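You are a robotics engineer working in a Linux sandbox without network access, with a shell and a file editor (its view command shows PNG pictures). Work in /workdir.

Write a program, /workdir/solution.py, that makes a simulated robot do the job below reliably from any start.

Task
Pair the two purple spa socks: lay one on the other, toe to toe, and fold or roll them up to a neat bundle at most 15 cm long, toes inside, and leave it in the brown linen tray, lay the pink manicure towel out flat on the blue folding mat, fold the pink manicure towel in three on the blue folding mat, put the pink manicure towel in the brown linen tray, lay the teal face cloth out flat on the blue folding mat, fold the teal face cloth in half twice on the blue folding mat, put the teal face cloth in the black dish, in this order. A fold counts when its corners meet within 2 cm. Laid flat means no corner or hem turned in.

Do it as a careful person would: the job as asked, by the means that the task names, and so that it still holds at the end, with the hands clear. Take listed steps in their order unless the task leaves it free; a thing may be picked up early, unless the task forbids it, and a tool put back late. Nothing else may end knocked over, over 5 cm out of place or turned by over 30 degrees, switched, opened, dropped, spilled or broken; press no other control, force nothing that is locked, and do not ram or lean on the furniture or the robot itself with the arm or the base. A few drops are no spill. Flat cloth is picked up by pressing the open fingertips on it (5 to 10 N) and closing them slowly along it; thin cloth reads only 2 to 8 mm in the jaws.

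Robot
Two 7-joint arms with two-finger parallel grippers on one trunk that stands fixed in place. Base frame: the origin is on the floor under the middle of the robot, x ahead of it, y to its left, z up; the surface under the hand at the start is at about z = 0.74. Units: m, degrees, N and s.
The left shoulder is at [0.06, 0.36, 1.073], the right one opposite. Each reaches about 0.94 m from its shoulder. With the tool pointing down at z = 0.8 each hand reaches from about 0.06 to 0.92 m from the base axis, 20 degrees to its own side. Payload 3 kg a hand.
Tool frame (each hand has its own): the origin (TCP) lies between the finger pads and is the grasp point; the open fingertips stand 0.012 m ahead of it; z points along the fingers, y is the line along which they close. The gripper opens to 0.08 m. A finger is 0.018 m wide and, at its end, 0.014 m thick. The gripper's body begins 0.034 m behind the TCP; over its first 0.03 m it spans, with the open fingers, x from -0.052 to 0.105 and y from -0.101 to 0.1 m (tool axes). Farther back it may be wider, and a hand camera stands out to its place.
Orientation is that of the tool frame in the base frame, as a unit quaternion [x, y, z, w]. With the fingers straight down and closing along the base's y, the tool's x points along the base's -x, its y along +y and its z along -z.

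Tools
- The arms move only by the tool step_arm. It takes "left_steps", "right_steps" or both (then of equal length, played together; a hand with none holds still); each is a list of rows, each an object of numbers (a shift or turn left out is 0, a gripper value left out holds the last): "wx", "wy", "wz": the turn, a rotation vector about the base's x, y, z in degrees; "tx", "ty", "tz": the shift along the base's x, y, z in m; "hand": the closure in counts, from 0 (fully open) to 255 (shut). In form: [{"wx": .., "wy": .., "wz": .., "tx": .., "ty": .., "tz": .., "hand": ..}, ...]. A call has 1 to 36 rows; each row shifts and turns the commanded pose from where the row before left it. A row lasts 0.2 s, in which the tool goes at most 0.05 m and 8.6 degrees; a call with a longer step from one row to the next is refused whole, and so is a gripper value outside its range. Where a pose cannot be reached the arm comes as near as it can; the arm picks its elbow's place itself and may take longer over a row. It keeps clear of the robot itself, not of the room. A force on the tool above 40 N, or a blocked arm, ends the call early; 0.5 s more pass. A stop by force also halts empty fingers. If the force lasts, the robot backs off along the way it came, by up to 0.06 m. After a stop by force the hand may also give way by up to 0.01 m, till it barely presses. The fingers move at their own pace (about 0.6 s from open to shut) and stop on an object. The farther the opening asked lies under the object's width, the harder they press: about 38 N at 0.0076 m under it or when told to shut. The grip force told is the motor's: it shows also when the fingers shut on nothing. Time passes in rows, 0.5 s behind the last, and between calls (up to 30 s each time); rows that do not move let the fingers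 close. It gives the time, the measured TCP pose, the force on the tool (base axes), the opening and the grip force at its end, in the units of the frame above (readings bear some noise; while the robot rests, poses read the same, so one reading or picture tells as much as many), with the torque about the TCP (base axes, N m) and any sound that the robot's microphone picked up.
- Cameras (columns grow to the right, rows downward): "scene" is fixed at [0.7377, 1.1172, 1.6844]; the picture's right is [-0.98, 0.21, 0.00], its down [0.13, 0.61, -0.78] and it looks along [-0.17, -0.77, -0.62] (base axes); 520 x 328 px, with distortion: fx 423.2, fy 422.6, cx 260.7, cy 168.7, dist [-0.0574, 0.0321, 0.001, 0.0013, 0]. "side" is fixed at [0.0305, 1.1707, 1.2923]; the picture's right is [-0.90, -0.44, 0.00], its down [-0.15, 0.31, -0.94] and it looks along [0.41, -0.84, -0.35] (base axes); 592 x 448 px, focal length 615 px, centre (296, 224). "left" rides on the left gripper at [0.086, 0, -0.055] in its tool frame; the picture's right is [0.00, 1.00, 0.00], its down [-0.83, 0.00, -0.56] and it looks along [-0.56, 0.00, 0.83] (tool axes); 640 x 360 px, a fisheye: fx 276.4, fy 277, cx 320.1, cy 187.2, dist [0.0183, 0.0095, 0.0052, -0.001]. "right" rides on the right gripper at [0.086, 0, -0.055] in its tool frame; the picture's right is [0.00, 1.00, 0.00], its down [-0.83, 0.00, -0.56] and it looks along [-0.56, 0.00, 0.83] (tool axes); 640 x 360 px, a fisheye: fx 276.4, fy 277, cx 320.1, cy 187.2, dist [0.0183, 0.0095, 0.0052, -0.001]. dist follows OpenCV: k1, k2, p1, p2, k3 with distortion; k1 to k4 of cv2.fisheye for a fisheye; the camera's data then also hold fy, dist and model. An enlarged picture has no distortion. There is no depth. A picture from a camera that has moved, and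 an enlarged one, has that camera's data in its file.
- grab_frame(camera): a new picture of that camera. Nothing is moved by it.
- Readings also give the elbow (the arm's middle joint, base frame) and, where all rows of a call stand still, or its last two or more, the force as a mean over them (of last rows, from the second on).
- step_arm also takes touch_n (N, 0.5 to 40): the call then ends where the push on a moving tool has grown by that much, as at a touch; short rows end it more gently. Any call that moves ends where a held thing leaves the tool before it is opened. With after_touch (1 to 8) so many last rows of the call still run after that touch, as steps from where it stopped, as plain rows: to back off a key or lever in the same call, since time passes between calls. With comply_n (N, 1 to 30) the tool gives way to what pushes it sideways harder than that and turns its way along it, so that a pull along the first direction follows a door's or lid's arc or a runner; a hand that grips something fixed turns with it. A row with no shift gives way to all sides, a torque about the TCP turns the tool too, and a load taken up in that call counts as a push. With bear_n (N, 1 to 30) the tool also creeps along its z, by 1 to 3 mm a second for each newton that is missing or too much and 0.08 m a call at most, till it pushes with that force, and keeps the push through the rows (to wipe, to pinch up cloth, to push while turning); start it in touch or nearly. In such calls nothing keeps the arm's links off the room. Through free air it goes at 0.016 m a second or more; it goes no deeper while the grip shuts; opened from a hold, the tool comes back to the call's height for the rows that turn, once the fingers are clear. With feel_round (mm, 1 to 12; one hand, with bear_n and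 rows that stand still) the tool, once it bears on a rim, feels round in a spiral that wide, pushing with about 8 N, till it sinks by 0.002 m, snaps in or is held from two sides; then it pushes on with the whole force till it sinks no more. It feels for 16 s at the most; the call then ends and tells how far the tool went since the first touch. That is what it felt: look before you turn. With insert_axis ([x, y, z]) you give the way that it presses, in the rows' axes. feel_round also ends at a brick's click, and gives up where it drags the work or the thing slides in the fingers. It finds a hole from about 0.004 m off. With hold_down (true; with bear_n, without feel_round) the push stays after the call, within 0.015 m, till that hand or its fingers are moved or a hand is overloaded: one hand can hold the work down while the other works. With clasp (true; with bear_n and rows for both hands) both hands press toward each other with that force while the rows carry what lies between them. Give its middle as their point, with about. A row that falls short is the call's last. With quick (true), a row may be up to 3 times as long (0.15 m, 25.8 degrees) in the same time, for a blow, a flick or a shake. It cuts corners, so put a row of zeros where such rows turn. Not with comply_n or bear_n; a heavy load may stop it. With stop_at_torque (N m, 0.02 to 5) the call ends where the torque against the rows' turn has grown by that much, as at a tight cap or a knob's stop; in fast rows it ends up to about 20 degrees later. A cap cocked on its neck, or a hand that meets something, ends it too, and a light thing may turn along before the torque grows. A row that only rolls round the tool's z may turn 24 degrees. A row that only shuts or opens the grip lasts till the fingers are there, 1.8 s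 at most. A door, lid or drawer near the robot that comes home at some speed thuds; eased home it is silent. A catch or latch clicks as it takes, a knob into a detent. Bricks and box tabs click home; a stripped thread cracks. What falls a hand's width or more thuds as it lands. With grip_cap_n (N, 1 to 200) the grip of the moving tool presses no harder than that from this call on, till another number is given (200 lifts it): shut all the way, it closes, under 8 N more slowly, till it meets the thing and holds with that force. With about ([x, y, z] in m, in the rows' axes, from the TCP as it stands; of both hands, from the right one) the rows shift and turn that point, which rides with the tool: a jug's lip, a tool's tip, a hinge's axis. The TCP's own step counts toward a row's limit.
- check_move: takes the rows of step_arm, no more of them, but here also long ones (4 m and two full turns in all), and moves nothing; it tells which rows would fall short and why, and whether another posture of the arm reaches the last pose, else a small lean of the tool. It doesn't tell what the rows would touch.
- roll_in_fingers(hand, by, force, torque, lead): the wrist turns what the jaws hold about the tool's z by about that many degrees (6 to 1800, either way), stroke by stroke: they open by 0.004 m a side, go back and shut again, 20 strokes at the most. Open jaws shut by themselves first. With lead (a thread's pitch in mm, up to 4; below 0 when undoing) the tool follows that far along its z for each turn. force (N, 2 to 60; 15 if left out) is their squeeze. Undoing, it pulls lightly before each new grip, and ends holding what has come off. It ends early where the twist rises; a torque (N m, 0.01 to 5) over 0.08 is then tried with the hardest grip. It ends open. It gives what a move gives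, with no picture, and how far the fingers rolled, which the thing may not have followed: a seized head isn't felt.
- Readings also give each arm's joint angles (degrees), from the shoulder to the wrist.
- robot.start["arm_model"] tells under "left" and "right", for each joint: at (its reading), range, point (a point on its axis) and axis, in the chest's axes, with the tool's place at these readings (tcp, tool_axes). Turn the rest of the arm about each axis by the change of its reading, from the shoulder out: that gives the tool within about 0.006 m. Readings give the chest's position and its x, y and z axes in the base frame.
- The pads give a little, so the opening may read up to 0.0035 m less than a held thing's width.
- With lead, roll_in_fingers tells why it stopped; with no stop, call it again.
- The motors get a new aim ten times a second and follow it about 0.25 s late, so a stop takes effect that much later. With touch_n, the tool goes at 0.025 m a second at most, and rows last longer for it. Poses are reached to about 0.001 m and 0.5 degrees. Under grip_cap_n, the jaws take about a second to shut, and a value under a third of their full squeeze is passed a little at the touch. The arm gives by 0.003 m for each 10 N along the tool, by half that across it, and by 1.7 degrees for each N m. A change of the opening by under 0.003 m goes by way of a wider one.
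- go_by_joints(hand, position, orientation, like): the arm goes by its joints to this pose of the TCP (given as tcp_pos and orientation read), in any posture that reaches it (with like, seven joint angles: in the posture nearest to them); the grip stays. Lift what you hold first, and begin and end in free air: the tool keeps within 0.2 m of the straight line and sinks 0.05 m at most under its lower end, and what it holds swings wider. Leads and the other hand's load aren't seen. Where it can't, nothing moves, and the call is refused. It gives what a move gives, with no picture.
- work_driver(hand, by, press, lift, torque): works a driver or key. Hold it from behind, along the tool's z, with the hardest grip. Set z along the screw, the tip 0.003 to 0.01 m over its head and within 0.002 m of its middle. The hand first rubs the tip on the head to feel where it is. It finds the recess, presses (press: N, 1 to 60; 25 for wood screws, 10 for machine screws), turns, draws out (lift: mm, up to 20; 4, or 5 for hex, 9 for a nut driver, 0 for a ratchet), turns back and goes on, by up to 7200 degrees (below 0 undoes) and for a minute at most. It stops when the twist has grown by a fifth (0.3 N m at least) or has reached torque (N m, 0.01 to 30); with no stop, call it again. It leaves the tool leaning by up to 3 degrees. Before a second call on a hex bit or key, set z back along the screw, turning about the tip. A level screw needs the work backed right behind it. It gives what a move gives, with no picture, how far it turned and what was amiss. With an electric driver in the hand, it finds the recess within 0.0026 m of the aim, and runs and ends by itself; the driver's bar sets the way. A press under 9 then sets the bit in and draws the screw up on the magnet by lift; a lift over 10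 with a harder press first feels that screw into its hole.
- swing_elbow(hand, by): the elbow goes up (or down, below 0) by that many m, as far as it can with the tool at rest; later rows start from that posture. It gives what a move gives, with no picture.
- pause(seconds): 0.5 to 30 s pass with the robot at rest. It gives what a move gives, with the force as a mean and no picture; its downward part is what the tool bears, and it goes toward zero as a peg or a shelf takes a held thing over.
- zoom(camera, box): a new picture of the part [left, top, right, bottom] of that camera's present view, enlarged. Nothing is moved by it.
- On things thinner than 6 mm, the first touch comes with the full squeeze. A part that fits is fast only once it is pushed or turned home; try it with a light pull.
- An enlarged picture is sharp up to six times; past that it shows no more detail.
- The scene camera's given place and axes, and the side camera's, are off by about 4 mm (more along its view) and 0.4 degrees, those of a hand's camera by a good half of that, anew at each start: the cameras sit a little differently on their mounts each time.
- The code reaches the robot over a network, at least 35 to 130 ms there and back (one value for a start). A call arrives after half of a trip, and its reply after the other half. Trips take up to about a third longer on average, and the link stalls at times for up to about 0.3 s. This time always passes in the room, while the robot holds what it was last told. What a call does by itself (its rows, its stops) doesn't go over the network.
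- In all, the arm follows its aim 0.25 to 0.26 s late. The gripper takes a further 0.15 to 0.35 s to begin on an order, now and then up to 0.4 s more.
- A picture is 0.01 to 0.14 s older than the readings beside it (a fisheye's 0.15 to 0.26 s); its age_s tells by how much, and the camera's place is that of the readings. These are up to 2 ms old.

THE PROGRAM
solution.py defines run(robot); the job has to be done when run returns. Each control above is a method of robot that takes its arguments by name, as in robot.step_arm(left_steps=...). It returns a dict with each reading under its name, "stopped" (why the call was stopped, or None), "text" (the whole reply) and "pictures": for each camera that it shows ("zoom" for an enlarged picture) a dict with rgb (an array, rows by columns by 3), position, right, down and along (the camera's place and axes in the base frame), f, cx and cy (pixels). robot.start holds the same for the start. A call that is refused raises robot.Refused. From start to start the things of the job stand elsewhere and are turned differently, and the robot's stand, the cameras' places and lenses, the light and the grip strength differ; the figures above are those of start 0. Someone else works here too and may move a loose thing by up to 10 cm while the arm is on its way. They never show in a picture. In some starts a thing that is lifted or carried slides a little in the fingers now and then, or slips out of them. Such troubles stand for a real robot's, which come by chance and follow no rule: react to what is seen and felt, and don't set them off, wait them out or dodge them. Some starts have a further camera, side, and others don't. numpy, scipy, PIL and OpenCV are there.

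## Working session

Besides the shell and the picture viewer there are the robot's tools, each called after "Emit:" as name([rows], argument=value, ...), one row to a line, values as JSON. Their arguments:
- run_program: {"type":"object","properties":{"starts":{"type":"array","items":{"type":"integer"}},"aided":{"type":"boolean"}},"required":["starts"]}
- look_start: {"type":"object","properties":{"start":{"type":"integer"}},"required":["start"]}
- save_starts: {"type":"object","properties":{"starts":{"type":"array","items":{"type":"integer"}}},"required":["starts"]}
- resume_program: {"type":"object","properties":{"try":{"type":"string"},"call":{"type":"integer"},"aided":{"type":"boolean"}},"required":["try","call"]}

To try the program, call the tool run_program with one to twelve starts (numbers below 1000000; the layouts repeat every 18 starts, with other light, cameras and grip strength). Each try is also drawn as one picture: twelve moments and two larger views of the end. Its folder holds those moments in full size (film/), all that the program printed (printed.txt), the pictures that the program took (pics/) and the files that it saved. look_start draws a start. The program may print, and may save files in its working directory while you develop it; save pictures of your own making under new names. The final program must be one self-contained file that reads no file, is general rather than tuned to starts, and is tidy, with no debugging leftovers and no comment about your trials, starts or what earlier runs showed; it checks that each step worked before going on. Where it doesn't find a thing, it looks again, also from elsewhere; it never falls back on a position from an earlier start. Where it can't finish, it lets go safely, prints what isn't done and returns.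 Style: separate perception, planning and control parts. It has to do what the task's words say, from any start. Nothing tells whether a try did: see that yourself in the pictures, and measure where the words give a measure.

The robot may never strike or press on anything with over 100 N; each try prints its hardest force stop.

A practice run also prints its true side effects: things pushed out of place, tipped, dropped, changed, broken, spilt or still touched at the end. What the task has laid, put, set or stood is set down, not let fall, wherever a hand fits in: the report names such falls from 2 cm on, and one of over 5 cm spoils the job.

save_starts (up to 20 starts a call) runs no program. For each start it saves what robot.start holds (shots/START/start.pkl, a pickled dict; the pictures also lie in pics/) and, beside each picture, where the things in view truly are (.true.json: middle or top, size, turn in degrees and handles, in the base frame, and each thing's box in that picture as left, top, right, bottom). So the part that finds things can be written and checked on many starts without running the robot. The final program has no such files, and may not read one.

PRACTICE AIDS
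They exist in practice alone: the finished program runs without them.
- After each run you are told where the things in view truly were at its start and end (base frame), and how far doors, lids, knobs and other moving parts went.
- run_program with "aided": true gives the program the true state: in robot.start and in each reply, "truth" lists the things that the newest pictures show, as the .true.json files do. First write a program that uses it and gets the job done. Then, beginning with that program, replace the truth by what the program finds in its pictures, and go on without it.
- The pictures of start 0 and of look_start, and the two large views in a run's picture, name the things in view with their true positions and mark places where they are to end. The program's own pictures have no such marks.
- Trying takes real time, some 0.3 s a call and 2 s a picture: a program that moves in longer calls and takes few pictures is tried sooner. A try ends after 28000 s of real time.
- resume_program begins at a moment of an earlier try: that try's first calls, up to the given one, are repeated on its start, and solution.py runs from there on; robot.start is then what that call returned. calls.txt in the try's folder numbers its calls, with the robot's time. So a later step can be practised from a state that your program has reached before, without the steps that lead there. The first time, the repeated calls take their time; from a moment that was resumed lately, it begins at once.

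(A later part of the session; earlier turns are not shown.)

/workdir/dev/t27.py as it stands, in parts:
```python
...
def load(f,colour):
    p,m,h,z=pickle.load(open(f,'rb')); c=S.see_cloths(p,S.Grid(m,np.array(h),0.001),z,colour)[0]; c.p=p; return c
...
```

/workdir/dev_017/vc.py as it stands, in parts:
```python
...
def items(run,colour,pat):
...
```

```bash
cd /workdir/dev; cat p4_job.py
```

```text
# ======================================================================== the job

LONGEST_BUNDLE = 0.148
CORNERS_MEET = 0.019


class Task:
    """What the parts of the job share: the arms, the eyes and getting hold of cloth."""

    def __init__(self, arms, eyes, thing, steps):
        self.arms, self.eyes, self.thing = arms, eyes, thing
        self.steps, self.steps_done = steps, 0
        self.chance = np.random.default_rng(0)
        self.cloths = []
        self.found_moved = False

    def watch(self):
        self.cloths = self.eyes.watch(self.thing)
        return self.cloths[0]

    def choose(self, grips, onward=lambda hand, grip, pose: []):
        """The grips and poses, by hand, with which the arms get to one or two grips and on from there, or None."""
        for shared, poses in pair_options(*grips) if len(grips) == 2 else single_options(*grips):
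            paths = self.arms.route(hover(poses))
            for hand, pose in poses.items():
                paths[hand] += [pose, pinched(shared, poses)[hand]] + onward(hand, shared[hand], pose)
            if self.arms.can_follow(paths):
                return shared, poses
        note("no option", [grip.point for grip in grips])  # DEV
        return None

    def approach(self, grips, poses):
        """Bring the open fingers down to these grips, unless the cloth was moved meanwhile."""
        if not all(can_reach(hand, pose) and clears_wall(pose, self.eyes.mat) for hand, pose in poses.items()):
            note("out of reach", {h: (p.as_vector(), stretch(h, p)) for h, p in poses.items()})  # DEV
            return False
        if not self.arms.travel(hover(poses), opening={hand: grip.opening for hand, grip in grips.items()}, settle=1):
            return False
        points = np.vstack([cloth.surface for cloth in self.cloths])
        shift = self.eyes.shift_of(next(iter(poses)), self.thing, points)
        self.found_moved = shift.any() and not self.found_moved
        if self.found_moved:
            self.eyes.expect(self.thing, points[:, :2] + shift, 0.07)
        return not self.found_moved and self.arms.move(poses)

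    def take(self, grips, poses, force=7.0, thinnest=0.0):
        """Pinch at these grips; True if every hand has hold of at least that much cloth."""
        if not self.approach(grips, poses):
            return False
        if self.arms.pinch(grips, force) and all(self.arms.opening(hand) > thinnest for hand in grips):
            return True
        self.arms.let_go(list(grips), max(grip.opening for grip in grips.values()))
        return False

    def take_one(self, hand, grip, turn=0.0, **options):
        return self.take({hand: grip}, {hand: grip.pose_for(hand, turn)}, **options)

    def rub(self, pulls, turn, force):
        """Press the fingertips on the cloth at some grips and draw each along by its pull; False if out of reach."""
        def drawn(_, grip, pose):
            return [replace(pose.shifted(at(pulls[grip], 0)), yaw=pose.yaw + turn)]

        choice = self.choose(list(pulls), drawn)
        if choice:
            grips = choice[0]
            if self.approach(*choice) and self.arms.press(grips, force):
                note("rub", {h: (self.arms.position(h), self.arms.push(h), pulls[g]) for h, g in grips.items()}, round(turn, 1))  # DEV
                self.arms.move({hand: drawn(hand, grip, self.arms.pose(hand)) for hand, grip in grips.items()},
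                               0.04, settle=1, bear_n=force)
                note("rubbed", {h: (self.arms.position(h), self.arms.state[h + "_wrist_force"]) for h in grips})  # DEV
            self.arms.lift(grips)
        return bool(choice)

    def container_shift(self, hand, container, shape):
        """How far the container under a hand has been moved since it was seen."""
        return self.eyes.shift_of(hand, container, np.c_[shape.points, np.full(len(shape.points), container.z)])


class SockTask(Task):
    """Pairs the socks where they lie, folds them up and puts the bundle in the tray."""

    HAND = "left"

    def __init__(self, arms, eyes):
        super().__init__(arms, eyes, SOCKS, ("pair the two purple spa socks", "fold the socks up to a bundle",
                                             "leave the bundle in the brown linen tray"))

    def perform(self):
        for _ in range(3):
            self.steps_done = 0
            pair = self.pair_up()
            self.steps_done = 1
            if self.fold_toes_in(pair) and self.fold_up(pair):
                self.steps_done = 2
                if self.stow(-pair.leg):
                    self.steps_done = 3
                    return
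            self.eyes.locate(SOCKS)
        raise Unfinished("the socks did not stay in a bundle")

    def pair_up(self):
        """Move one sock onto the other, first its cuff and then its toe; returns the lower sock."""
        base = None
        for _ in range(16):
            tag("pairing")  # DEV
            self.watch()
            shapes = [cloth.shape for cloth in self.cloths]
            socks = [sock for sock in map(fit_sock, shapes) if sock]
            note("socks", [(round(c.shape.area, 4), round(c.level(50), 4)) for c in self.cloths], len(socks))  # DEV
            if len(socks) == 2 and socks[0].lies_like(socks[1]):
                top, base = sorted(socks, key=lambda sock: sock.heel @ socks[0].heel_side)
                self.move_end(top.cuff, top.leg, top.toe, base.cuff + base.leg * 0.008, base.leg, base, 0.045)
                continue
            if base is None or not covers(shapes, base):
                base = socks[0] if socks else None
            loose = part_beside(shapes, base) if base else None
            note("loose", loose and loose.area)  # DEV
            if base and len(shapes) == 1 and (loose is None or loose.area < 0.12 * base.shape.area):
                return base
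            if loose is not None and len(shapes) == 1:
                toe, foot = loose_end(loose, base.cuff)
                if abs(dist(toe, base.cuff) - dist(base.toe, base.cuff)) < 0.06 and dist(toe, base.toe) > 0.05:
                    self.move_end(toe, foot if foot @ base.foot > 0.5 else base.foot, base.cuff,
                                  base.toe + base.foot * 0.008, base.foot, base, 0.052)
                    continue
            self.lay_out(loose or shapes[-1], base)
            self.eyes.locate(SOCKS)
        raise Unfinished("the socks could not be laid on one another")

    def move_end(self, tip, outward, anchor, goal, goal_outward, base, opening):
        """Lay one end of the upper sock on that of the lower one."""
        grip, turn = Grip.at_edge(tip, outward, TABLE_Z + LAYER, opening), turn_between(outward, goal_outward)
        if self.take_one(self.HAND, grip, turn):
            start = self.arms.pose(self.HAND)
            end = Pose(at(goal - goal_outward * dist(tip, grip.point), TABLE_Z + FINGERTIP + 0.011), start.yaw + turn)
            if self.arms.carry({self.HAND: sock_swing(self.HAND, start, end, anchor, base.heel_side)}, 0.16):
                self.arms.smooth_off([self.HAND], goal_outward, opening + 0.005)

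    def lay_out(self, shape, base):
        """Pick a sock up by an end and lay it stretched out beside the other one."""
        sock, mat = fit_sock(shape), self.eyes.mat
        tip, outward = (sock.toe, sock.foot) if sock else loose_end(shape, base.heel if base else shape.middle)
        hand = "left" if tip[1] > mat.centre[1] - mat.length / 2 else "right"
        end, way, foot = sock_lane(hand, mat, base, [cloth.shape for cloth in self.cloths])
        if sock and base and sock.bend != base.bend:
            foot = -foot
        cloth = min(self.cloths, key=lambda c: np.linalg.norm(c.shape.outline - tip, axis=1).min())
        grip = Grip.at_edge(tip, outward, max(cloth.height_near(tip - outward * 0.03), TABLE_Z + LAYER), 0.055)
        turn = turn_between(outward, foot)
        note("lay out", tip, outward, end, way, turn)  # DEV
        if self.take_one(hand, grip, turn):
            start = self.arms.pose(hand)
            path = [Pose(stop, start.yaw + turn) for stop in trail(end, way, 0.30, TABLE_Z)]
            path = [within_reach(hand, pose) for pose in [start.at_height(1.05)] + path]
            if self.arms.carry({hand: path[:2]}, 0.2, settle=3) and self.arms.carry({hand: path[2:]}, 0.15):
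                self.arms.slip_off([hand], way)
            self.eyes.expect(SOCKS, [end, end - way * 0.35], 0.2)

    def fold_over(self, grip, target, way, top, thinnest):
        """Pinch one end of the pair and fold it over to a target, where that end points that way."""
        turn = turn_between(grip.outward, -way)
        if self.take_one(self.HAND, grip, turn, thinnest=thinnest):
            start = self.arms.pose(self.HAND)
            end = Pose(at(target, top + FINGERTIP + 0.004), start.yaw + turn)
            if self.arms.carry({self.HAND: fold_arc(self.HAND, start, end)}, 0.14):
                self.arms.sweep_off([self.HAND], way)

    def fold_toes_in(self, pair):
        """Fold both feet over the heels onto the legs."""
        for _ in range(3):
            grip = Grip.at_edge(pair.toe, pair.foot, TABLE_Z + 2 * LAYER, 0.062, 6.0)
            self.fold_over(grip, pair.heel + pair.leg * (dist(grip.point, pair.heel) - 0.03), pair.leg, TABLE_Z + 0.01, 0.0)
            tag("half")  # DEV
            shape = self.watch().shape
            note("half", shape.length, shape.width)  # DEV
            if len(self.cloths) == 1 and shape.length < 0.26 and shape.width < 0.14:
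                return True
            pair = fit_sock(shape)
            if pair is None or len(self.cloths) > 1:
                break
        return False

    def fold_up(self, pair):
        """Fold the heels over onto the cuffs, which covers the toes."""
        for thinnest in (0.0062, 0.0062, 0.0, 0.0):
            cloth = self.cloths[0]
            heel, cuff = ends_along(cloth, pair.leg)
            grip, target = Grip.at_edge(heel, -pair.leg, TABLE_Z + 0.015, 0.065, 6.0), cuff - pair.leg * 0.035
            self.fold_over(grip, target, pair.leg, max(cloth.height_near(target), TABLE_Z + 0.012) + 0.012, thinnest)
            tag("bundle")  # DEV
            self.watch()
            if self.is_bundle():
                return True
            if self.cloths[0].shape.length < 0.19:
                break
        return False

    def is_bundle(self):
        cloth = self.cloths[0]
        note("bundle", len(self.cloths), cloth.shape.length, cloth.shape.width, cloth.shape.diameter, cloth.level(50), cloth.level(95))  # DEV
        return len(self.cloths) == 1 and cloth.shape.length <= LONGEST_BUNDLE

    def stow(self, spine):
        """Carry the bundle, whose last fold faces the way spine, into the tray."""
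        for _ in range(6):
            tray = self.eyes.locate(TRAY)
            note("clearance", tray.clearance(self.cloths[0].surface[:, :2]).min())  # DEV
            if tray.contains(self.cloths[0]):
                return True
            spine = turned(spine, self.carry_bundle(tray, spine))
            tag("moved")  # DEV
            self.watch()
            if not self.is_bundle():
                break
        return False

    def carry_bundle(self, tray, spine):
        """Bring the bundle to the tray, or to the mat if no hand reaches both; returns by how much it was turned."""
        arms, cloth = self.arms, self.cloths[0]
        grip = bundle_grip(cloth, spine)
        hand, goal, to_tray = bundle_route(grip, tray, self.eyes.mat)
        turn = wrap(heading(tray.axis) - heading(spine), 0, 90)
        if not self.take_one(hand, grip, thinnest=0.0075):
            return 0.0
        start = arms.pose(hand).at_height(TABLE_Z + (0.12 if to_tray else 0.10))
        place = goal + turned(start.xy - cloth.shape.centre, turn) * 0.6
        above = Pose(at(place, start.position[2]), start.yaw + turn)
        self.eyes.expect(SOCKS, [place, start.xy], 0.13)
        if arms.carry({hand: [within_reach(hand, start.towards(above, share)) for share in (0, 0.5, 1)]}, 0.16, settle=1):
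            spy("scene", arms.position(hand) - [0, 0, 0.04], 0.13, "carried")  # DEV
            if to_tray:
                place = place + self.container_shift(hand, TRAY, tray)
            self.eyes.expect(SOCKS, [place], 0.13)
            if arms.carry({hand: within_reach(hand, above.moved_to(place, FLOOR_Z + FINGERTIP + 0.014), 8.0)}, 0.08):
                note("down", arms.push(hand), goal)  # DEV
                arms.let_go([hand], 0.07)
        return turn

    def still_holds(self):
        self.watch()
        return self.is_bundle() and self.eyes.locate(TRAY).contains(self.cloths[0])


class LinenTask(Task):
    """Lays a cloth out flat on the mat, folds it and tows it into a container."""

    def __init__(self, arms, eyes, thing, folds, tow):
        super().__init__(arms, eyes, thing, ("lay the %s out flat" % thing.name, "fold the " + thing.name,
                                             "put the %s in the %s" % (thing.name, tow.container.name)))
        self.folds, self.tow = folds, tow
        self.weave = None
        self.spreads_in_a_row = None

    def perform(self):
        for _ in range(5):
            self.steps_done = 0
            self.weave = Weave(self.lay_flat())
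            self.steps_done = 1
            if all(self.fold(fold) for fold in self.folds):
                self.steps_done = 2
                if self.stow():
                    self.steps_done = 3
                    return
        raise Unfinished("the %s did not stay folded" % self.thing.name)

    def lay_flat(self):
        """Work on the cloth till it lies flat and square on the mat, and return it as it is seen then."""
        linen, mat = self.thing, self.eyes.mat
        place, laid_way, shares = place_on_mat(mat, linen), None, []
        self.spreads_in_a_row = 1
        for _ in range(30):
            cloth = self.watch()
            outline = cloth.outline
            shares.append(cloth.shape.area / linen.area)
            if is_flat(cloth, linen) and lies_square(cloth.shape, linen, mat):
                off = place - outline.middle
                note("off place", off, mat.clearance(outline.corners).min())  # DEV
                if mat.clearance(outline.corners).min() > 0.002:
                    return cloth
                way = mat.side_towards(off - 0.6 * mat.axis * (off @ mat.axis))[0]
                if self.stroke(outline, way, off @ way):
                    continue
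            elif laid_way is not None and shares[-1] > 0.86 and outline.stray < 0.03 and cloth.ridge < 0.0125:
                way, laid_way = -laid_way, None
                if self.stroke(outline, way, 0.035):
                    continue
            is_stuck = len(shares) > 2 and shares[-1] < 0.8 and shares[-1] < min(shares[-3:-1]) + 0.04
            laid_way = self.open_up(cloth, place, is_stuck and self.spreads_in_a_row > 1)
        raise Unfinished("the %s would not lie flat" % linen.name)

    def stroke(self, outline, way, by):
        """Press on the hem that faces that way and draw it outward, which smooths the cloth and moves it."""
        tag("stroked")  # DEV
        self.eyes.expect(self.thing, np.vstack([outline.corners, outline.corners + way * by]))
        return self.rub(hem_pulls(outline, way, by), 0.0, 3.0)

    def open_up(self, cloth, place, afresh):
        """Spread the cloth by a hem if one shows, or else unfurl it; returns the way it was spread."""
        corners, share = find_corners(cloth), cloth.shape.area / self.thing.area
        folded = share < 0.55 and cloth.outline.stray < 0.012
        least = 0.5 if share < 0.48 and self.spreads_in_a_row else 0.04
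        hems = [] if afresh or folded else [hem for hem in rate_hems(cloth.shape, corners, self.thing) if hem[0] > least]
        for _, a, b in sorted(hems, key=lambda hem: -hem[0] * self.chance.uniform(0.8, 1.2))[:3]:
            choice = self.choose(hem_grips(cloth, a, b))
            if choice:
                tag("spread")  # DEV
                self.spreads_in_a_row += 1
                return self.spread(*choice, place) if self.take(*choice) else None
        tag("unfurled")  # DEV
        if folded or not corners or self.chance.random() < 0.25 * afresh:
            tag("plucked")  # DEV
            self.unfurl(middle_grip(cloth, direction(self.chance.uniform(0, 360))), place, 2.5)
        else:
            corner = max(corners, key=lambda c: rate_corner(c) + 0.2 * self.chance.random())
            grip = corner_grip(cloth, corner, -corner.inward, 0.06)
            self.unfurl(replace(grip, point=grip.point + corner.inward * self.chance.uniform(0.012, 0.025)), place, 7.0)
        self.spreads_in_a_row = 0
        return None

    def unfurl(self, grip, place, force):
        """Lift the cloth by one point so that it falls open, and trail it across the mat."""
        hand = "left" if grip.point[1] > -0.1 or (grip.point[0] < 0.6 and grip.point[1] > -0.2) else "right"
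        way, hang = -SIDE[hand] * Y, self.thing.diagonal - 0.06
        turn = np.clip(turn_between(grip.outward, way) + self.chance.uniform(-30, 30), -140, 140)
        if self.take_one(hand, grip, turn, force=force):
            start = self.arms.pose(hand)
            stops = trail(place + way * min(hang / 2 - 0.02, 0.16), way, hang, MAT_Z)
            path = [within_reach(hand, pose) for pose in [start.at_height(1.02)] + [Pose(stop, start.yaw + turn) for stop in stops]]
            self.eyes.expect(self.thing, self.eyes.mat.box, 0.03)
            if self.arms.carry({hand: path[:2]}, 0.24, settle=1) and self.arms.carry({hand: path[2:]}, 0.2):
                self.arms.slip_off([hand], way)

    def spread(self, grips, poses, place):
        """Lift the hem that both hands hold, stretch it and lay the cloth down behind it."""
        arms, yaw = self.arms, poses["left"].yaw
        side = np.sign(perp(direction(yaw)) @ grips["left"].outward)
        middle = at(0.15 * (poses["left"].xy + poses["right"].xy) + 0.7 * (place + X * 0.04), 0.94)
        yaw += np.clip(-90 - yaw, -30, 30)
        self.eyes.expect(self.thing, self.eyes.mat.box, 0.03)
        raised = [hover({hand: arms.pose(hand) for hand in HANDS}), hand_pair(middle, arms.span() - 0.004, yaw)]
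        if not arms.carry(by_hand(raised), 0.24):
            return None
        arms.pull_taut(self.thing.length - 0.005)
        options = list(laying_options(self.thing, place, middle, yaw, arms.span(), side, grips["left"].opening))
        way, swing, laying = next((option for option in options if arms.can_follow(by_hand(option[1] + option[2]))), options[-1])
        note("laying", round(arms.span(), 3), round(yaw), way.round())  # DEV
        if not (arms.carry(by_hand(swing), 0.24, settle=1) and arms.carry(by_hand(laying), 0.16)):
            return None
        arms.slip_off(HANDS, way)
        return way

    def fold(self, fold):
        """Make one fold; True if its corners meet."""
        for _ in range(4):
            before = self.cloths[0].outline
            self.turn_flap(before, fold)
            tag("fold")  # DEV
            after = self.watch().outline
            if after.stray > before.stray + 0.012 or abs(after.sides.sum() - before.sides.sum()) > 0.04:
                return self.adjust_flap(before, fold)
        return False

    def turn_flap(self, outline, fold):
        moves = fold.moves(outline)

        def arc(hand, grip, start):
            lean = outward_lean(start.yaw, dist(*moves.values())) if len(moves) == 2 else 0.0
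            return fold_arc(hand, start, Pose(at(moves[grip], MAT_Z + fold.top + FINGERTIP), start.yaw, lean))

        choice = self.choose(list(moves), arc)
        if choice and self.take(*choice, thinnest=0.0032 * fold.layers):
            grips = choice[0]
            if self.arms.carry({hand: arc(hand, grip, self.arms.pose(hand)) for hand, grip in grips.items()}, 0.12):
                self.arms.sweep_off(list(grips), -next(iter(moves)).outward)

    def adjust_flap(self, before, fold):
        """Draw a flap that has just been laid to where it belongs; True if its corners meet then."""
        goals = fold.goals(before)
        for nudges_left in (4, 3, 2, 1, 0):
            cloth = self.cloths[0]
            misfit = fold.misfit(before, cloth.outline)
            ends = self.weave.flap_ends(cloth, fold.way, 1 / fold.layers, goals)
            note("FLAP", self.folds.index(fold), None if ends is None else (fold.errors(ends, goals) * 1000).round().tolist(), "gap %.4f" % (-1 if ends is None else fold.gap(fold.errors(ends, goals))), "misfit %.4f" % misfit, (Outline(cloth.outline.facing(fold.way), 0).sides - fold.sides_after(before)).round(4), "stray %.4f top %.4f %.4f" % (cloth.outline.stray, cloth.level(50), cloth.level(97)))  # DEV
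            if ends is None:    # the hem may be turned in: smooth it out
                ends = goals + fold.way * 0.02
            errors = fold.errors(ends, goals)
            is_neat = np.linalg.norm(errors, axis=1).max() < 0.009 and fold.gap(errors) < 0.0165
            if is_neat or misfit > 0.05 or not nudges_left or not self.rub(*fold.nudges(ends, errors), V.get("nudge", 4.0)):
                break
            tag("nudged")  # DEV
            self.watch()
        return fold.gap(errors) < CORNERS_MEET and misfit < 0.022

    def stow(self):
        """Bring the folded cloth into its container; True if it lies there still folded."""
        outline, lead = self.cloths[0].outline, X
        folded = np.sort(outline.sides)
        for _ in range(5):
            container = self.eyes.locate(self.tow.container)
            note("clearance", container.clearance(outline.corners).min())  # DEV
            if container.contains(self.cloths[0]):
                return True
            lead = self.tow_in(outline, container, lead)
            tag("stowed")  # DEV
            outline = self.watch().outline
            note("stowed", (np.sort(outline.sides) - folded).round(4), "stray %.4f" % outline.stray, "off", (outline.middle - berth(self.tow.container, container, self.eyes.mat)[0]) @ np.c_[lead, perp(lead)])  # DEV
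            spy("scene", at(outline.middle, 0.76), 0.17, "stowed_s")  # DEV
            if outline.stray > 0.025 or np.abs(np.sort(outline.sides) - folded).max() > 0.025:
                break
        return False

    def tow_in(self, outline, container, lead):
        """Tow the cloth into the container by the end that faces lead; returns the way that end faces then."""
        arms, hand, tow = self.arms, "right", self.tow
        goal, way, stops = berth(tow.container, container, self.eyes.mat)
        if container.clearance(outline.middle) > 0:
            lead = way = way if (goal - outline.middle) @ way > -0.01 else -way
            stops = []
        grip = tow.grip(outline, lead)
        turn = turn_between(grip.outward, way)
        if not self.take_one(hand, grip, turn, thinnest=0.007):
            return lead
        start = arms.pose(hand)
        self.eyes.expect(self.thing, [outline.middle, goal], 0.17)
        if arms.carry({hand: tow.approach(hand, start, grip.outward, stops)}, 0.1, settle=1):
            spy("scene", arms.position(hand) - [0, -0.05, 0.04], 0.2, "carried")  # DEV
            if stops:
                goal = goal + self.container_shift(hand, tow.container, container)
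            self.eyes.expect(self.thing, [goal], self.thing.length / 2 - 0.01)
            if arms.carry({hand: tow.landing(hand, goal + way * dist(grip.point, outline.middle), way, start.yaw + turn)}, 0.1):
                if V.get("sweep") and tow.container is DISH: arms.sweep_off([hand], way)  # DEV
                else:  # DEV
                    arms.slip_off([hand], way, 0.012, 0.05)
        return turned(grip.outward, arms.pose(hand).yaw - start.yaw)


def do_job(arms, eyes, socks, linens):
    """Do the parts of the job in their order. The linen can be done without the socks, but
    a cloth that is left on the mat is in the way of the next one."""
    eyes.find_mat()
    try:
        socks.perform()
    except Unfinished as trouble:
        print("Left the socks:", trouble)
    for linen in linens:
        linen.perform()
    if socks.steps_done == len(socks.steps) and not socks.still_holds():
        socks.steps_done = 1


def run(robot):
    arms = Arms(robot)
    eyes = Eyes(robot, arms)
    socks = SockTask(arms, eyes)
    linens = [LinenTask(arms, eyes, TOWEL, TOWEL_FOLDS, TOWEL_TOW),
              LinenTask(arms, eyes, FACE_CLOTH, FACE_CLOTH_FOLDS, FACE_CLOTH_TOW)]
    try:
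        do_job(arms, eyes, socks, linens)
    except (Unfinished, robot.Refused) as trouble:
        print("Stopped:", trouble)
    finally:
        arms.finish()
        left = [step for task in [socks] + linens for step in task.steps[task.steps_done:]]
        print("Not done: " + "; ".join(left) + "." if left else "The job is done.")
```

```bash
cd /workdir/dev; cat t21.py; cat t27.py; cat lib.py | head -40; cat mock.py; cat mock2.py; ls ../runs | tail -14
```

```text
import sys,glob,pickle,re,numpy as np,cv2,time
sys.path.insert(0,'/workdir'); import solution as S
from solution import *
from vc import items,crisp
S.note=lambda *a:None
np.set_printoptions(precision=0,suppress=True,linewidth=200)
def load(f,colour):
    p,m,h,z=pickle.load(open(f,'rb')); c=S.see_cloths(p,S.Grid(m,np.array(h),0.001),z,colour)[0]; c.p=p; return c
def measure(w,c,fold,ways):
    for way in ways:
        a,b,cc,d=c.outline.facing(way); e=w.flap_ends(c,fold.way,1/fold.layers,np.array([d,cc]))
        if e is not None:
            out=unit(cc+d-a-b); side=unit(b-a); n=perp(side)
            return e,'T %s O %s gap %s side %s'%(((e-a)@n*1000).round(),((np.array([d,cc])-a)@n*1000).round(),((np.array([d,cc])-e)@n*1000).round(),((e-np.array([d,cc]))@side*1000).round()),way
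    return None,None,ways[0]
ims=[]
def pic(c,e,way,lab,half):
    px=300; g=S.Grid(c.outline.middle,half,2*half/px); z=c.level(40); im=crisp(S.rectify(c.p[0],g,z)[0]).copy()
    for q in ([] if e is None else e): cv2.circle(im,tuple(int(v) for v in g.to_cell(q)),3,(255,0,0),1)
    a,b,cc,d=c.outline.facing(way); ang=heading(a+b-cc-d); im=cv2.warpAffine(im,cv2.getRotationMatrix2D((px/2,px/2),-ang,1),(px,px))
    n=int(0.02/g.cell); cv2.line(im,(4,px-22),(4+n,px-22),(255,255,0),2); cv2.putText(im,lab,(3,px-5),0,0.45,(255,255,0),1); ims.append(im)
colour=sys.argv[2]; folds=dict(pink=TOWEL_FOLDS,teal=FACE_CLOTH_FOLDS)[colour]
for run in sorted(sum((glob.glob('/workdir/runs/'+g) for g in sys.argv[1].split(',')),[])):
    it=items(run,colour,'.'); s=run.split('start')[1]
    for k in range(1,len(it)):
        if 'stowed' in it[k][1] and 'stowed' not in it[k-1][1]:
            j=k-1
            while re.search('fold|nudged|probed',it[j][1]): j-=1
            w=Weave(load(it[j][0],colour)); c0=load(it[k-1][0],colour); f=folds[1]; half=0.1 if colour=='teal' else 0.16
            e0,t0,w0=measure(w,c0,f,[f.way]); pic(c0,e0,w0,s+' '+it[k-1][1],half); print(s,it[k][1],'before',t0)
            for m in range(k,len(it)):
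                if 'stowed' not in it[m][1] or (m>k and len(sys.argv)<4): break
                c1=load(it[m][0],colour); e1,t1,w1=measure(w,c1,f,[turned(f.way,a) for a in (-70,-20,-120)]); print('            after',t1); pic(c1,e1,w1,s+' '+it[m][1],half)
ims+=[ims[0]*0]*(-len(ims)%6); cv2.imwrite('/workdir/v/a.png',np.vstack([np.hstack(ims[i:i+6]) for i in range(0,len(ims),6)])[...,::-1])
# collect every fold/nudge look: (run,label,fold index,weave,before outline,cloth)
import sys,glob,pickle,re,numpy as np,cv2
sys.path.insert(0,'/workdir'); import solution as S
from solution import *
from vc import items
S.note=lambda *a:None
def load(f,colour):
    p,m,h,z=pickle.load(open(f,'rb')); c=S.see_cloths(p,S.Grid(m,np.array(h),0.001),z,colour)[0]; c.p=p; return c
def looks(pattern,colour):
    for run in sorted(sum((glob.glob('/workdir/runs/'+g) for g in pattern.split(',')),[])):
        it=items(run,colour,'.'); k=-1; prev=None
        for j,x in enumerate(it):
            lab=x[1]
            if not re.search('fold|nudged|stowed',lab): k=-1; prev=x; continue
            if k<0 and 'fold' not in lab: prev=x; continue
            c=load(x[0],colour)
            if k<0: last=load(prev[0],colour); w=Weave(last)
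            if 'fold' in lab:
                b=last.outline; a=c.outline
                if not(a.stray>b.stray+0.012 or abs(a.sides.sum()-b.sides.sum())>0.04): last=c; k=max(k,0) if k>=0 else -1; prev=x; continue
                k+=1; before=b
            last=c; prev=x
            yield run.split('/')[-1].replace('_start','.'),lab,k,w,before,c
if __name__=='__main__':
    np.set_printoptions(precision=0,suppress=True,linewidth=200)
    colour=sys.argv[2]; folds=dict(pink=TOWEL_FOLDS,teal=FACE_CLOTH_FOLDS)[colour]; out={0:[],1:[]}
    for run,lab,k,w,before,c in looks(sys.argv[1],colour):
        if 'stowed' in lab or k>1: continue
        f=folds[k]; goals=f.goals(before); e=w.flap_ends(c,f.way,1/f.layers,goals)
        if e is None: print(run,lab,'none'); continue
        err=f.errors(e,goals); a,b=c.outline.facing(f.way)[:2]; A,B,C,D=before.facing(f.way); n=perp(unit(b-a))
        # material conservation: fold line lies midway between the old edge and the flap's end
        shift=np.array([(2*a-A-e[0])@n,(2*b-B-e[1])@n])
        out[k].append((run,lab,err[:,0]*1000,shift*1000,err[0,1]*1000))
    for k in out:
        s=np.array([o[3] for o in out[k]]); first=np.array(['fold' in o[1] for o in out[k]]); print('fold',k,'median',np.median(s[first],0),'mad',np.median(abs(s[first]-np.median(s[first],0)),0))
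        print(' | '.join('%s %s e%s s%s a%d'%(o[0][4:],o[1][:-3 if 'fold' in o[1] else -5],o[2],o[3],o[4]) for o in out[k]).replace('.]',']').replace('. ',' '))
import os
exec(''.join(open('/workdir/dev/'+f).read() for f in ['p0_head.py','devlib.py','p1_perception.py','p2_planning.py','p3_control.py']+(['p4_job.py'] if os.path.exists('/workdir/dev/p4_job.py') else [])))
import glob
def note(*a): print(*a)
def show(ims,cols,name='a'):
    H=max(i.shape[0] for i in ims); W=max(i.shape[1] for i in ims)
    out=np.zeros((H*((len(ims)+cols-1)//cols),W*cols,3),np.uint8)
    for n,im in enumerate(ims): out[n//cols*H:n//cols*H+im.shape[0],n%cols*W:n%cols*W+im.shape[1]]=im
    cv2.imwrite('/workdir/v/%s.png'%name,out[...,::-1]); print(out.shape)
"""Dry run of solution.py with a kinematic stand-in; looks replay stored pictures."""
import sys,os,pickle,glob,numpy as np,shutil
from scipy.spatial.transform import Rotation as R
class Fake:
    class Refused(Exception): pass
    def __init__(s,n):
        s.start=pickle.load(open('/workdir/shots/%d/start.pkl'%(n%18),'rb')); s.s={k:v for k,v in s.start.items() if k!='pictures'}; s.calls=0
    def step_arm(s,**k):
        s.calls+=1
        for h in ('left','right'):
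            rows=k.get(h+'_steps') or []; assert len(rows)<=36
            for r in rows:
                t=np.array([r.get(a,0) for a in ('tx','ty','tz')]); w=np.array([r.get(a,0) for a in ('wx','wy','wz')])
                assert np.linalg.norm(t)<=0.0501 and np.linalg.norm(w)<=8.6,(t,w)
                s.s[h+'_tcp_pos']=list(s.s[h+'_tcp_pos']+t); s.s[h+'_orientation']=list((R.from_rotvec(w,degrees=True)*R.from_quat(s.s[h+'_orientation'])).as_quat())
                if 'hand' in r: s.s[h+'_opening']=max(0.009,0.08*(1-r['hand']/255))
            if rows: s.s[h+'_wrist_force']=[0,0,k.get('bear_n',0)]; s.s[h+'_grip_force']=30; n=len(rows)
        s.s['clock']+=n*0.2+0.5
        return dict(s.s,stopped=None,text='',pictures={})
    def check_move(s,**k):
        assert all(len(v)<=36 for v in k.values()),[len(v) for v in k.values()]
        return {'text':'every row is in reach'}
    def swing_elbow(s,**k): return dict(s.s)
    def go_by_joints(s,**k): return dict(s.s)
    def grab_frame(s,camera): return {'pictures':{camera:s.start['pictures'][camera]}}
    def zoom(s,camera,box): return {'pictures':{'zoom':s.start['pictures'][camera]}}
n=int(sys.argv[1]); d='/tmp/mock_start%d'%n; shutil.rmtree(d,ignore_errors=True); os.makedirs(d); os.chdir(d)
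sys.path.insert(0,'/workdir'); import solution as S
Q={}
for a in sys.argv[2:]:
    for f in sorted(glob.glob('/workdir/runs/%s/d*.pkl'%a)):
        c=f.rsplit('_',1)[1][:-4]
        if c in S.COLOURS: Q.setdefault(c,[]).append(f)
SV=pickle.load(open('/workdir/runs/009_start%d/d001_survey.pkl'%(n%18 if n%18<12 else 0),'rb'))
def locate(self,thing):
    self.mat=S.find_thing(SV[0],S.MAT,None)[0]
    return [x for p in (SV[1],SV[3],SV[2]) for x in S.find_thing(p,thing,self.mat)][0]
def watch(self,thing,stereo=True):
    self._look_at(self.mat.centre,np.array([0.2,0.2]),0.745); colour=thing.colour
    f=Q[colour].pop(0) if len(Q[colour])>1 else Q[colour][0]; S.note('  <',f[-24:])
    p,m,h,z=pickle.load(open(f,'rb')); S._D['T']=[np.zeros((4,3))]; return S.see_cloths(p,S.Grid(m,np.array(h),0.001),z,colour)
S.Eyes.locate=locate; S.Eyes.watch=watch; S.Eyes.shift_of=lambda *a:np.zeros(2); S.Arms.elbow_lean=lambda *a:0
if os.environ.get("NOADJ"): S.LinenTask.adjust_flap=lambda *a:True
r=Fake(n); S.run(r); print(open('log.txt').read()); print('calls',r.calls)
"""Planar renderer: exercises Eyes for real on an orthophoto of a start."""
import sys,os,pickle,glob,numpy as np,shutil,cv2
from scipy.spatial.transform import Rotation as R
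src=open('/workdir/dev/mock.py').read().split("n=int(sys.argv[1])")[0]; exec(src)
n=int(sys.argv[1]); d='/tmp/mock_start%d'%n; shutil.rmtree(d,ignore_errors=True); os.makedirs(d); os.chdir(d)
sys.path.insert(0,'/workdir'); import solution as S
SV=pickle.load(open('/workdir/runs/009_start%d/d001_survey.pkl'%n,'rb'))
G=S.Grid((0.63,0),np.array([0.5,0.9]),0.0015); O=np.full(G.shape+(3,),150,np.uint8); best=np.full(G.shape,9.)
for p in SV:
    rgb,seen=S.rectify(p,G,0.75); dd=np.linalg.norm(G.points(0.75)-p['position'],axis=2); m=seen&(dd<best); O[m]=rgb[m]; best[m]=dd[m]
class F2(Fake):
    def cam(s,h):
        r=R.from_quat(s.s[h+'_orientation']); a=r.apply(S.CAMERA_AXES_IN_TOOL)
        return dict(s.start['pictures'][h],position=np.array(s.s[h+'_tcp_pos'])+r.apply(S.CAMERA_IN_TOOL),right=a[0],down=a[1],along=a[2])
    def rays(s,c,u,v):
        x,y=(u-c['cx'])/c['f'],(v-c['cy'])/c.get('fy',c['f'])
        if c.get('model')=='fisheye':
            t=np.hypot(x,y)+1e-9; th=t/(1+0.02*t*t); x,y,z=x/t*np.sin(th),y/t*np.sin(th),np.cos(th)
        else: z=1+0*x
        return x[...,None]*c['right']+y[...,None]*c['down']+z[...,None]*c['along']
    def render(s,c,H,W):
        v,u=np.indices((H,W)).astype(float); r=s.rays(c,u,v); k=(0.745-c['position'][2])/np.minimum(r[...,2],-1e-3)
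        q=G.to_cell(c['position'][:2]+r[...,:2]*k[...,None]).astype(np.float32)
        return dict(c,rgb=cv2.remap(O,q[...,0],q[...,1],cv2.INTER_LINEAR,borderValue=(150,150,150)))
    def grab_frame(s,camera):
        return {'pictures':{camera:s.render(s.cam(camera),360,640) if camera in S.HANDS else s.start['pictures'][camera]}}
    def zoom(s,camera,box):
        assert box[2]>box[0] and box[3]>box[1],box
        if camera not in S.HANDS: return Fake.zoom(s,camera,box)
        c=s.cam(camera); u,v=np.meshgrid(np.linspace(box[0],box[2],5),np.linspace(box[1],box[3],5)); r=s.rays(c,u,v); x,y=r@c['right']/(r@c['along']),r@c['down']/(r@c['along'])
        f=640/max(np.ptp(x),np.ptp(y)); z=dict(position=c['position'],along=c['along'],right=c['right'],down=c['down'],f=f,cx=320-f*(x.max()+x.min())/2,cy=320-f*(y.max()+y.min())/2)
        return {'pictures':{'zoom':s.render(z,640,640)}}
_st=Fake.step_arm
def st(s,**k):
    if s.s['clock']>float(sys.argv[2]): raise RuntimeError('mock end')
    return _st(s,**k)
F2.step_arm=st; S.Arms.elbow_lean=lambda *a:0; S._D['T']=[np.zeros((4,3))]
r=F2(n)
try:
    if len(sys.argv)>3:
        arms=S.Arms(r); eyes=S.Eyes(r,arms); eyes.find_mat()
        for t in (S.TRAY,S.DISH):
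            sh=eyes.locate(t); print(t.name,sh.centre,sh.length,sh.width); print(S.Task(arms,eyes,S.SOCKS).container_shift('right',t,sh))
    else: S.run(r)
except RuntimeError: pass
print(open('log.txt').read()); print('calls',r.calls)
016_start8
016_start9
017_start30
017_start31
017_start32
017_start33
017_start34
017_start35
017_start36
017_start37
017_start38
017_start39
017_start40
017_start41
```

```bash
cd /workdir/dev; time python3 t21.py '017_start3[0-3]' teal; python3 t21.py '017_start3[0-3]' teal >/dev/null; grep -h "pinch\|stowed" ../runs/017_start31/log.txt | tail -12
```

```text
30 36stowed before T [122. 124.] O [134. 129.] gap [13.  5.] side [ 2. -4.]
            after T [101. 132.] O [123. 120.] gap [ 22. -13.] side [  4. -50.]
30 54stowed before T [123. 123.] O [127. 130.] gap [4. 8.] side [ 5. -3.]
            after T [119. 116.] O [131. 118.] gap [12.  2.] side [-3. -8.]
31 9stowed before T [123. 128.] O [135. 137.] gap [11.  9.] side [ 2. -0.]
            after T [ 92. 136.] O [114. 134.] gap [22. -2.] side [  3. -22.]
31 30stowed before T [129. 127.] O [134. 132.] gap [5. 5.] side [ 2. -1.]
            after T [124. 118.] O [142. 118.] gap [17.  1.] side [-2. -1.]
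31 42stowed before T [123. 124.] O [135. 127.] gap [12.  3.] side [-1. -3.]
            after T [122. 116.] O [142. 118.] gap [21.  3.] side [-3. -3.]
31 52stowed before T [128. 127.] O [137. 131.] gap [9. 5.] side [-1. -4.]
            after T [122. 125.] O [141. 127.] gap [19.  1.] side [-7. -5.]
32 33stowed before T [126. 132.] O [129. 133.] gap [3. 1.] side [ 0. -2.]
            after T [126. 125.] O [138. 122.] gap [12. -3.] side [-0. -5.]
33 13stowed before T [119. 122.] O [137. 124.] gap [19.  2.] side [ 5. -0.]
            after T [126. 116.] O [157. 101.] gap [ 31. -15.] side [  7. -25.]
33 33stowed before T [123. 125.] O [135. 127.] gap [12.  2.] side [12.  5.]
            after T [118. 124.] O [135. 128.] gap [17.  4.] side [8. 6.]
33 47stowed before T [120. 127.] O [134. 128.] gap [13.  1.] side [-7. -8.]
            after T [101. 136.] O [129. 130.] gap [28. -6.] side [  4. -64.]
33 61stowed before T [122. 129.] O [139. 129.] gap [17.  0.] side [  9. -12.]
            after T [112. 135.] O [134. 121.] gap [ 22. -14.] side [  3. -23.]
[940|3237s] pic 42 teal_stowed
[940|3237s] stowed [-0.0058  0.0003  0.0019  0.0084] stray 0.0041 off [ 0.0105 -0.0014]
[940|3238s] pic 43 stowed_s
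[956|3275s] pinch {'right': (0.7732, 0.0057, 5.9, 1.3)}
[985|3335s] pinch {'left': (0.7603, 0.004, 33.8, 6.1), 'right': (0.7604, 0.0042, 38.8, 2.2)}
[1018|3410s] pinch {'left': (0.7607, 0.0055, 8.3, 7.8), 'right': (0.761, 0.0039, 38.8, 6.9)}
[1054|3479s] pinch {'left': (0.7582, 0.008, 14.4, 7.1), 'right': (0.7597, 0.0046, 30.5, 8.1)}
[1073|3517s] pinch {'left': (0.7615, 0.009, 39.0, 4.8)}
[1111|3600s] pinch {'right': (0.7658, 0.0122, 36.6, 5.6)}
[1127|3655s] pic 52 teal_stowed
[1127|3655s] stowed [ 0.0012 -0.0004 -0.0025  0.0043] stray 0.0055 off [ 0.0046 -0.0001]
[1127|3656s] pic 53 stowed_s
real	0m11.352s
user	0m10.903s
sys	0m0.527s
```

View /workdir/v/a.png

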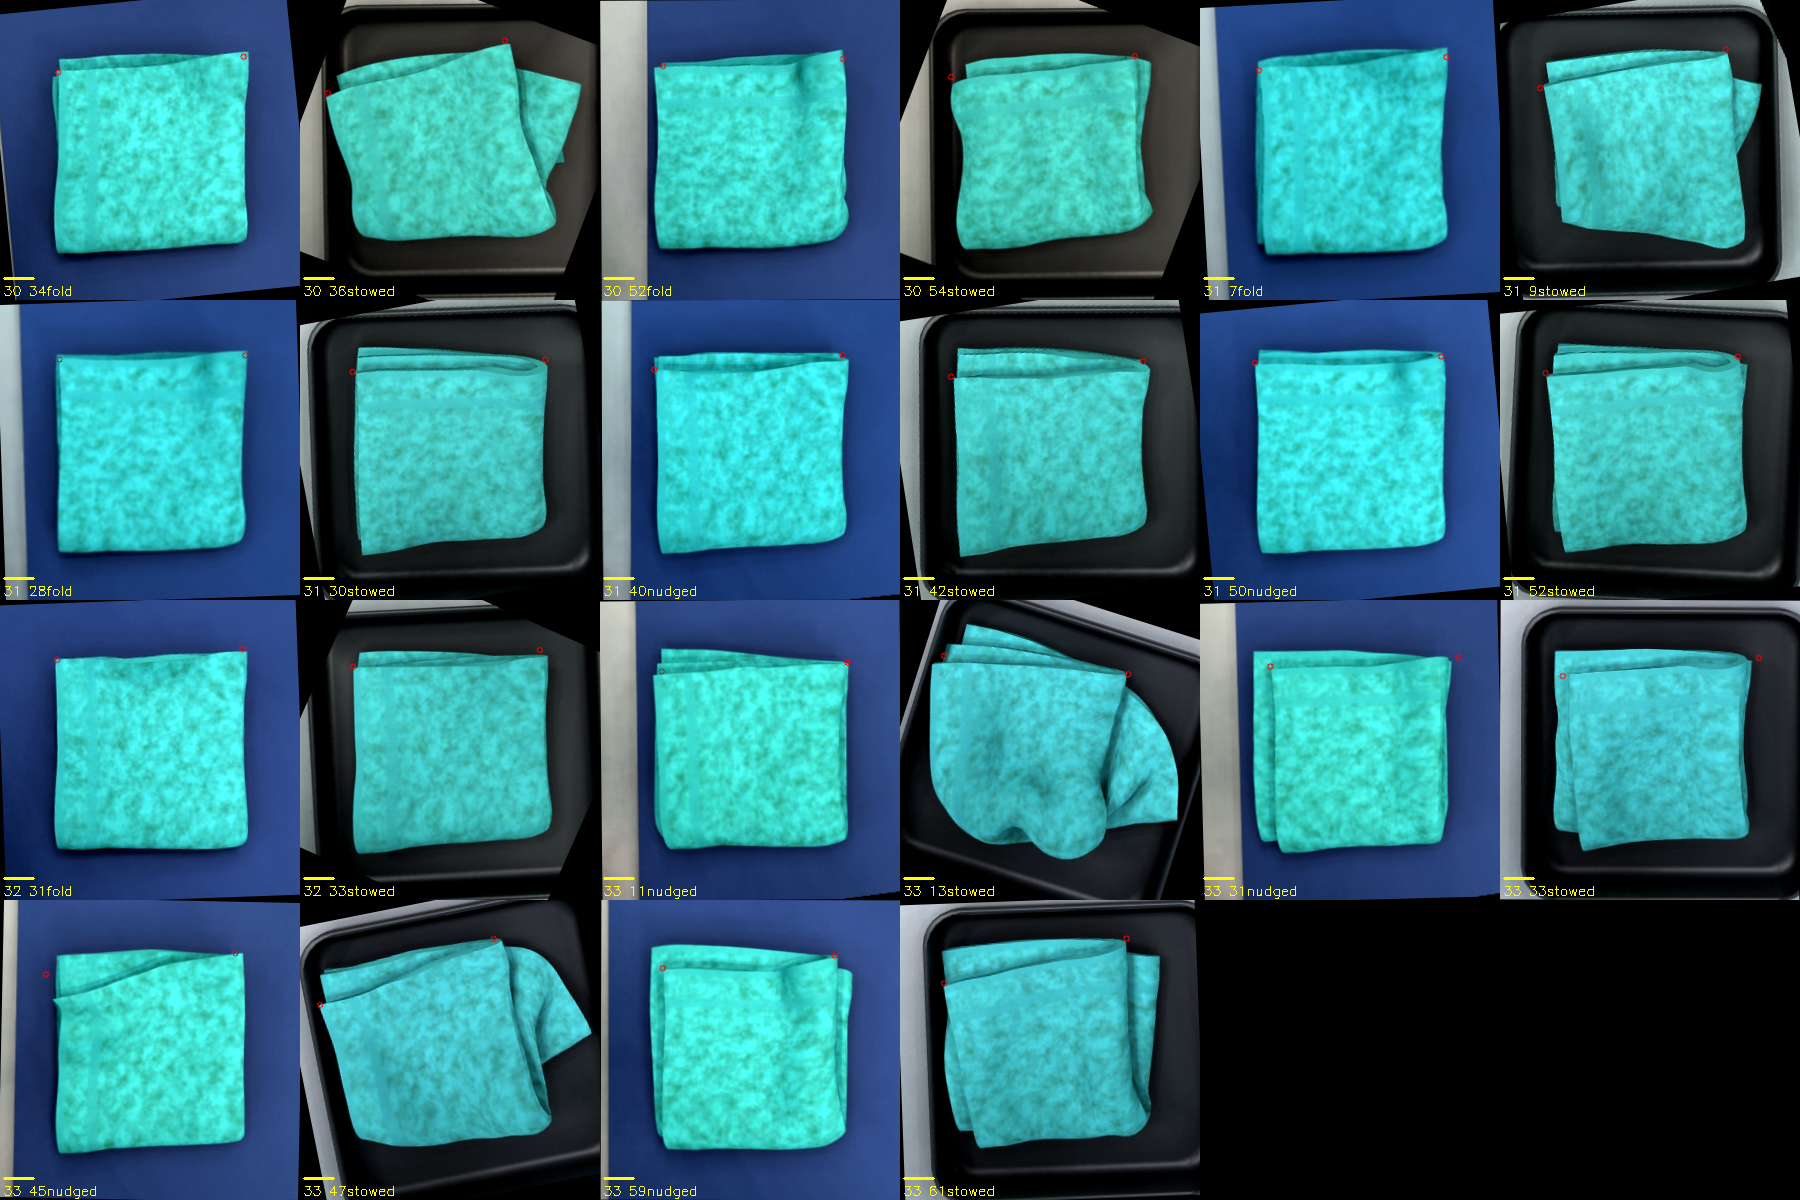

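```bash
cd /workdir/dev; cat > t29.py <<'E'
import json,glob,numpy as np
for s in range(18):
    T={}
    for f in glob.glob('/workdir/shots/%d/pics/*.true.json'%s):
        d=json.load(open(f)); d=d if isinstance(d,list) else d.get('things',d)
        for t in d: T[t['name']]=t
    if s==0: print([ (k,{a:b for a,b in v.items() if a!='box'}) for k,v in T.items() if 'dish' in k or 'tray' in k])
    g=lambda n:next((v for k,v in T.items() if n in k),None)
    def P(t): return np.array(t.get('middle') or t.get('top'))[:2]
    m,tr,di=g('folding mat'),g('linen tray'),g('black dish')
    print(s,P(m).round(2),(P(tr)-P(m)).round(2),tr.get('turn_deg',tr.get('turn')),(P(di)-P(m)).round(2),di.get('turn_deg',di.get('turn')))
E
python3 t29.py
```

```text
[('brown linen tray', {'name': 'brown linen tray', 'centre': [0.469, -0.494, 0.755], 'size': [0.29, 0.32, 0.03], 'yaw': 6.0, 'tilt': 0, 'foot_top_z': [0.74, 0.77]}), ('black dish', {'name': 'black dish', 'centre': [0.798, -0.37, 0.752], 'size': [0.2, 0.2, 0.025], 'yaw': 60.0, 'tilt': 0, 'foot_top_z': [0.74, 0.765]})]Traceback (most recent call last):
  File "/workdir/dev/t29.py", line 11, in <module>
    print(s,P(m).round(2),(P(tr)-P(m)).round(2),tr.get('turn_deg',tr.get('turn')),(P(di)-P(m)).round(2),di.get('turn_deg',di.get('turn')))
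                           ~^^^^
  File "/workdir/dev/t29.py", line 9, in P
    def P(t): return np.array(t.get('middle') or t.get('top'))[:2]
                     ~~~~~~~~~~~~~~~~~~~~~~~~~~~~~~~~~~~~~~~~~^^^^
IndexError: too many indices for array: array is 0-dimensional, but 1 were indexed
```

```bash
cd /workdir/dev; cat > t29.py <<'E'
import json,glob,numpy as np
def layout(s):
    T={}
    for f in glob.glob('/workdir/shots/%d/pics/*.true.json'%s):
        d=json.load(open(f)); d=d if isinstance(d,list) else d.get('things',d)
        for t in d: T[t['name']]=t
    g=lambda n:next((v for k,v in T.items() if n in k),None)
    return g('folding mat'),g('linen tray'),g('black dish')
def P(t): return np.array(t['centre'])[:2]
if __name__=='__main__':
  for s in range(18):
    m,tr,di=layout(s)
    print(s,P(m).round(2),(P(tr)-P(m)).round(2),tr['yaw'],(P(di)-P(m)).round(2),di['yaw']%90)
E
python3 t29.py
```

```text
Traceback (most recent call last):
  File "/workdir/dev/t29.py", line 13, in <module>
    print(s,P(m).round(2),(P(tr)-P(m)).round(2),tr['yaw'],(P(di)-P(m)).round(2),di['yaw']%90)
            ~^^^
  File "/workdir/dev/t29.py", line 9, in P
    def P(t): return np.array(t['centre'])[:2]
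                              ~^^^^^^^^^^
KeyError: 'centre'
```

```bash
cd /workdir/dev; sed -i "s/np.array(t\['centre'\])\[:2\]/np.array(t.get('centre') or next(v for k,v in t.items() if isinstance(v,list) and len(v)==3))[:2]/" t29.py; python3 -c "
from t29 import *; print(layout(0)[0])"; python3 t29.py
```

```text
{'name': 'blue folding mat', 'top': [0.48, -0.03, 0.743], 'size': [0.48, 0.34], 'yaw': -90.0}
0 [ 0.48 -0.03] [-0.01 -0.46] 6.0 [ 0.32 -0.34] 60.0
1 [ 0.43 -0.03] [-0.01 -0.42] -90.0 [ 0.36 -0.3 ] 46.0
2 [0.48 0.02] [-0.02 -0.41] -179.0 [ 0.34 -0.37] 0.0
3 [ 0.43 -0.13] [-0.01 -0.42] -90.0 [ 0.35 -0.29] 3.0
4 [ 0.43 -0.03] [-0.01 -0.42] -90.0 [ 0.32 -0.34] 22.0
5 [ 0.43 -0.03] [-0.01 -0.42] -90.0 [ 0.32 -0.38] 71.0
6 [ 0.43 -0.03] [-0.01 -0.42] -90.0 [ 0.36 -0.35] 36.0
7 [0.48 0.02] [-0.05 -0.43] -180.0 [ 0.32 -0.36] 75.0
8 [0.43 0.02] [-0.01 -0.42] -90.0 [ 0.32 -0.28] 12.0
9 [ 0.43 -0.03] [-0.01 -0.42] -90.0 [ 0.3  -0.37] 14.0
10 [0.43 0.02] [-0.03 -0.46] 4.0 [ 0.29 -0.29] 8.0
11 [ 0.43 -0.03] [-0.01 -0.42] -90.0 [ 0.31 -0.3 ] 2.0
12 [ 0.43 -0.08] [-0.01 -0.42] -90.0 [ 0.33 -0.38] 22.0
13 [ 0.48 -0.08] [ 0.   -0.47] -92.0 [ 0.36 -0.35] 81.0
14 [ 0.43 -0.03] [ 0.01 -0.42] -4.0 [ 0.34 -0.41] 27.0
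15 [ 0.48 -0.08] [-0.01 -0.42] -90.0 [ 0.36 -0.35] 0.0
16 [ 0.48 -0.08] [-0.01 -0.42] -90.0 [ 0.3  -0.28] 8.0
17 [ 0.43 -0.08] [-0.01 -0.42] -90.0 [ 0.31 -0.33] 20.0
```

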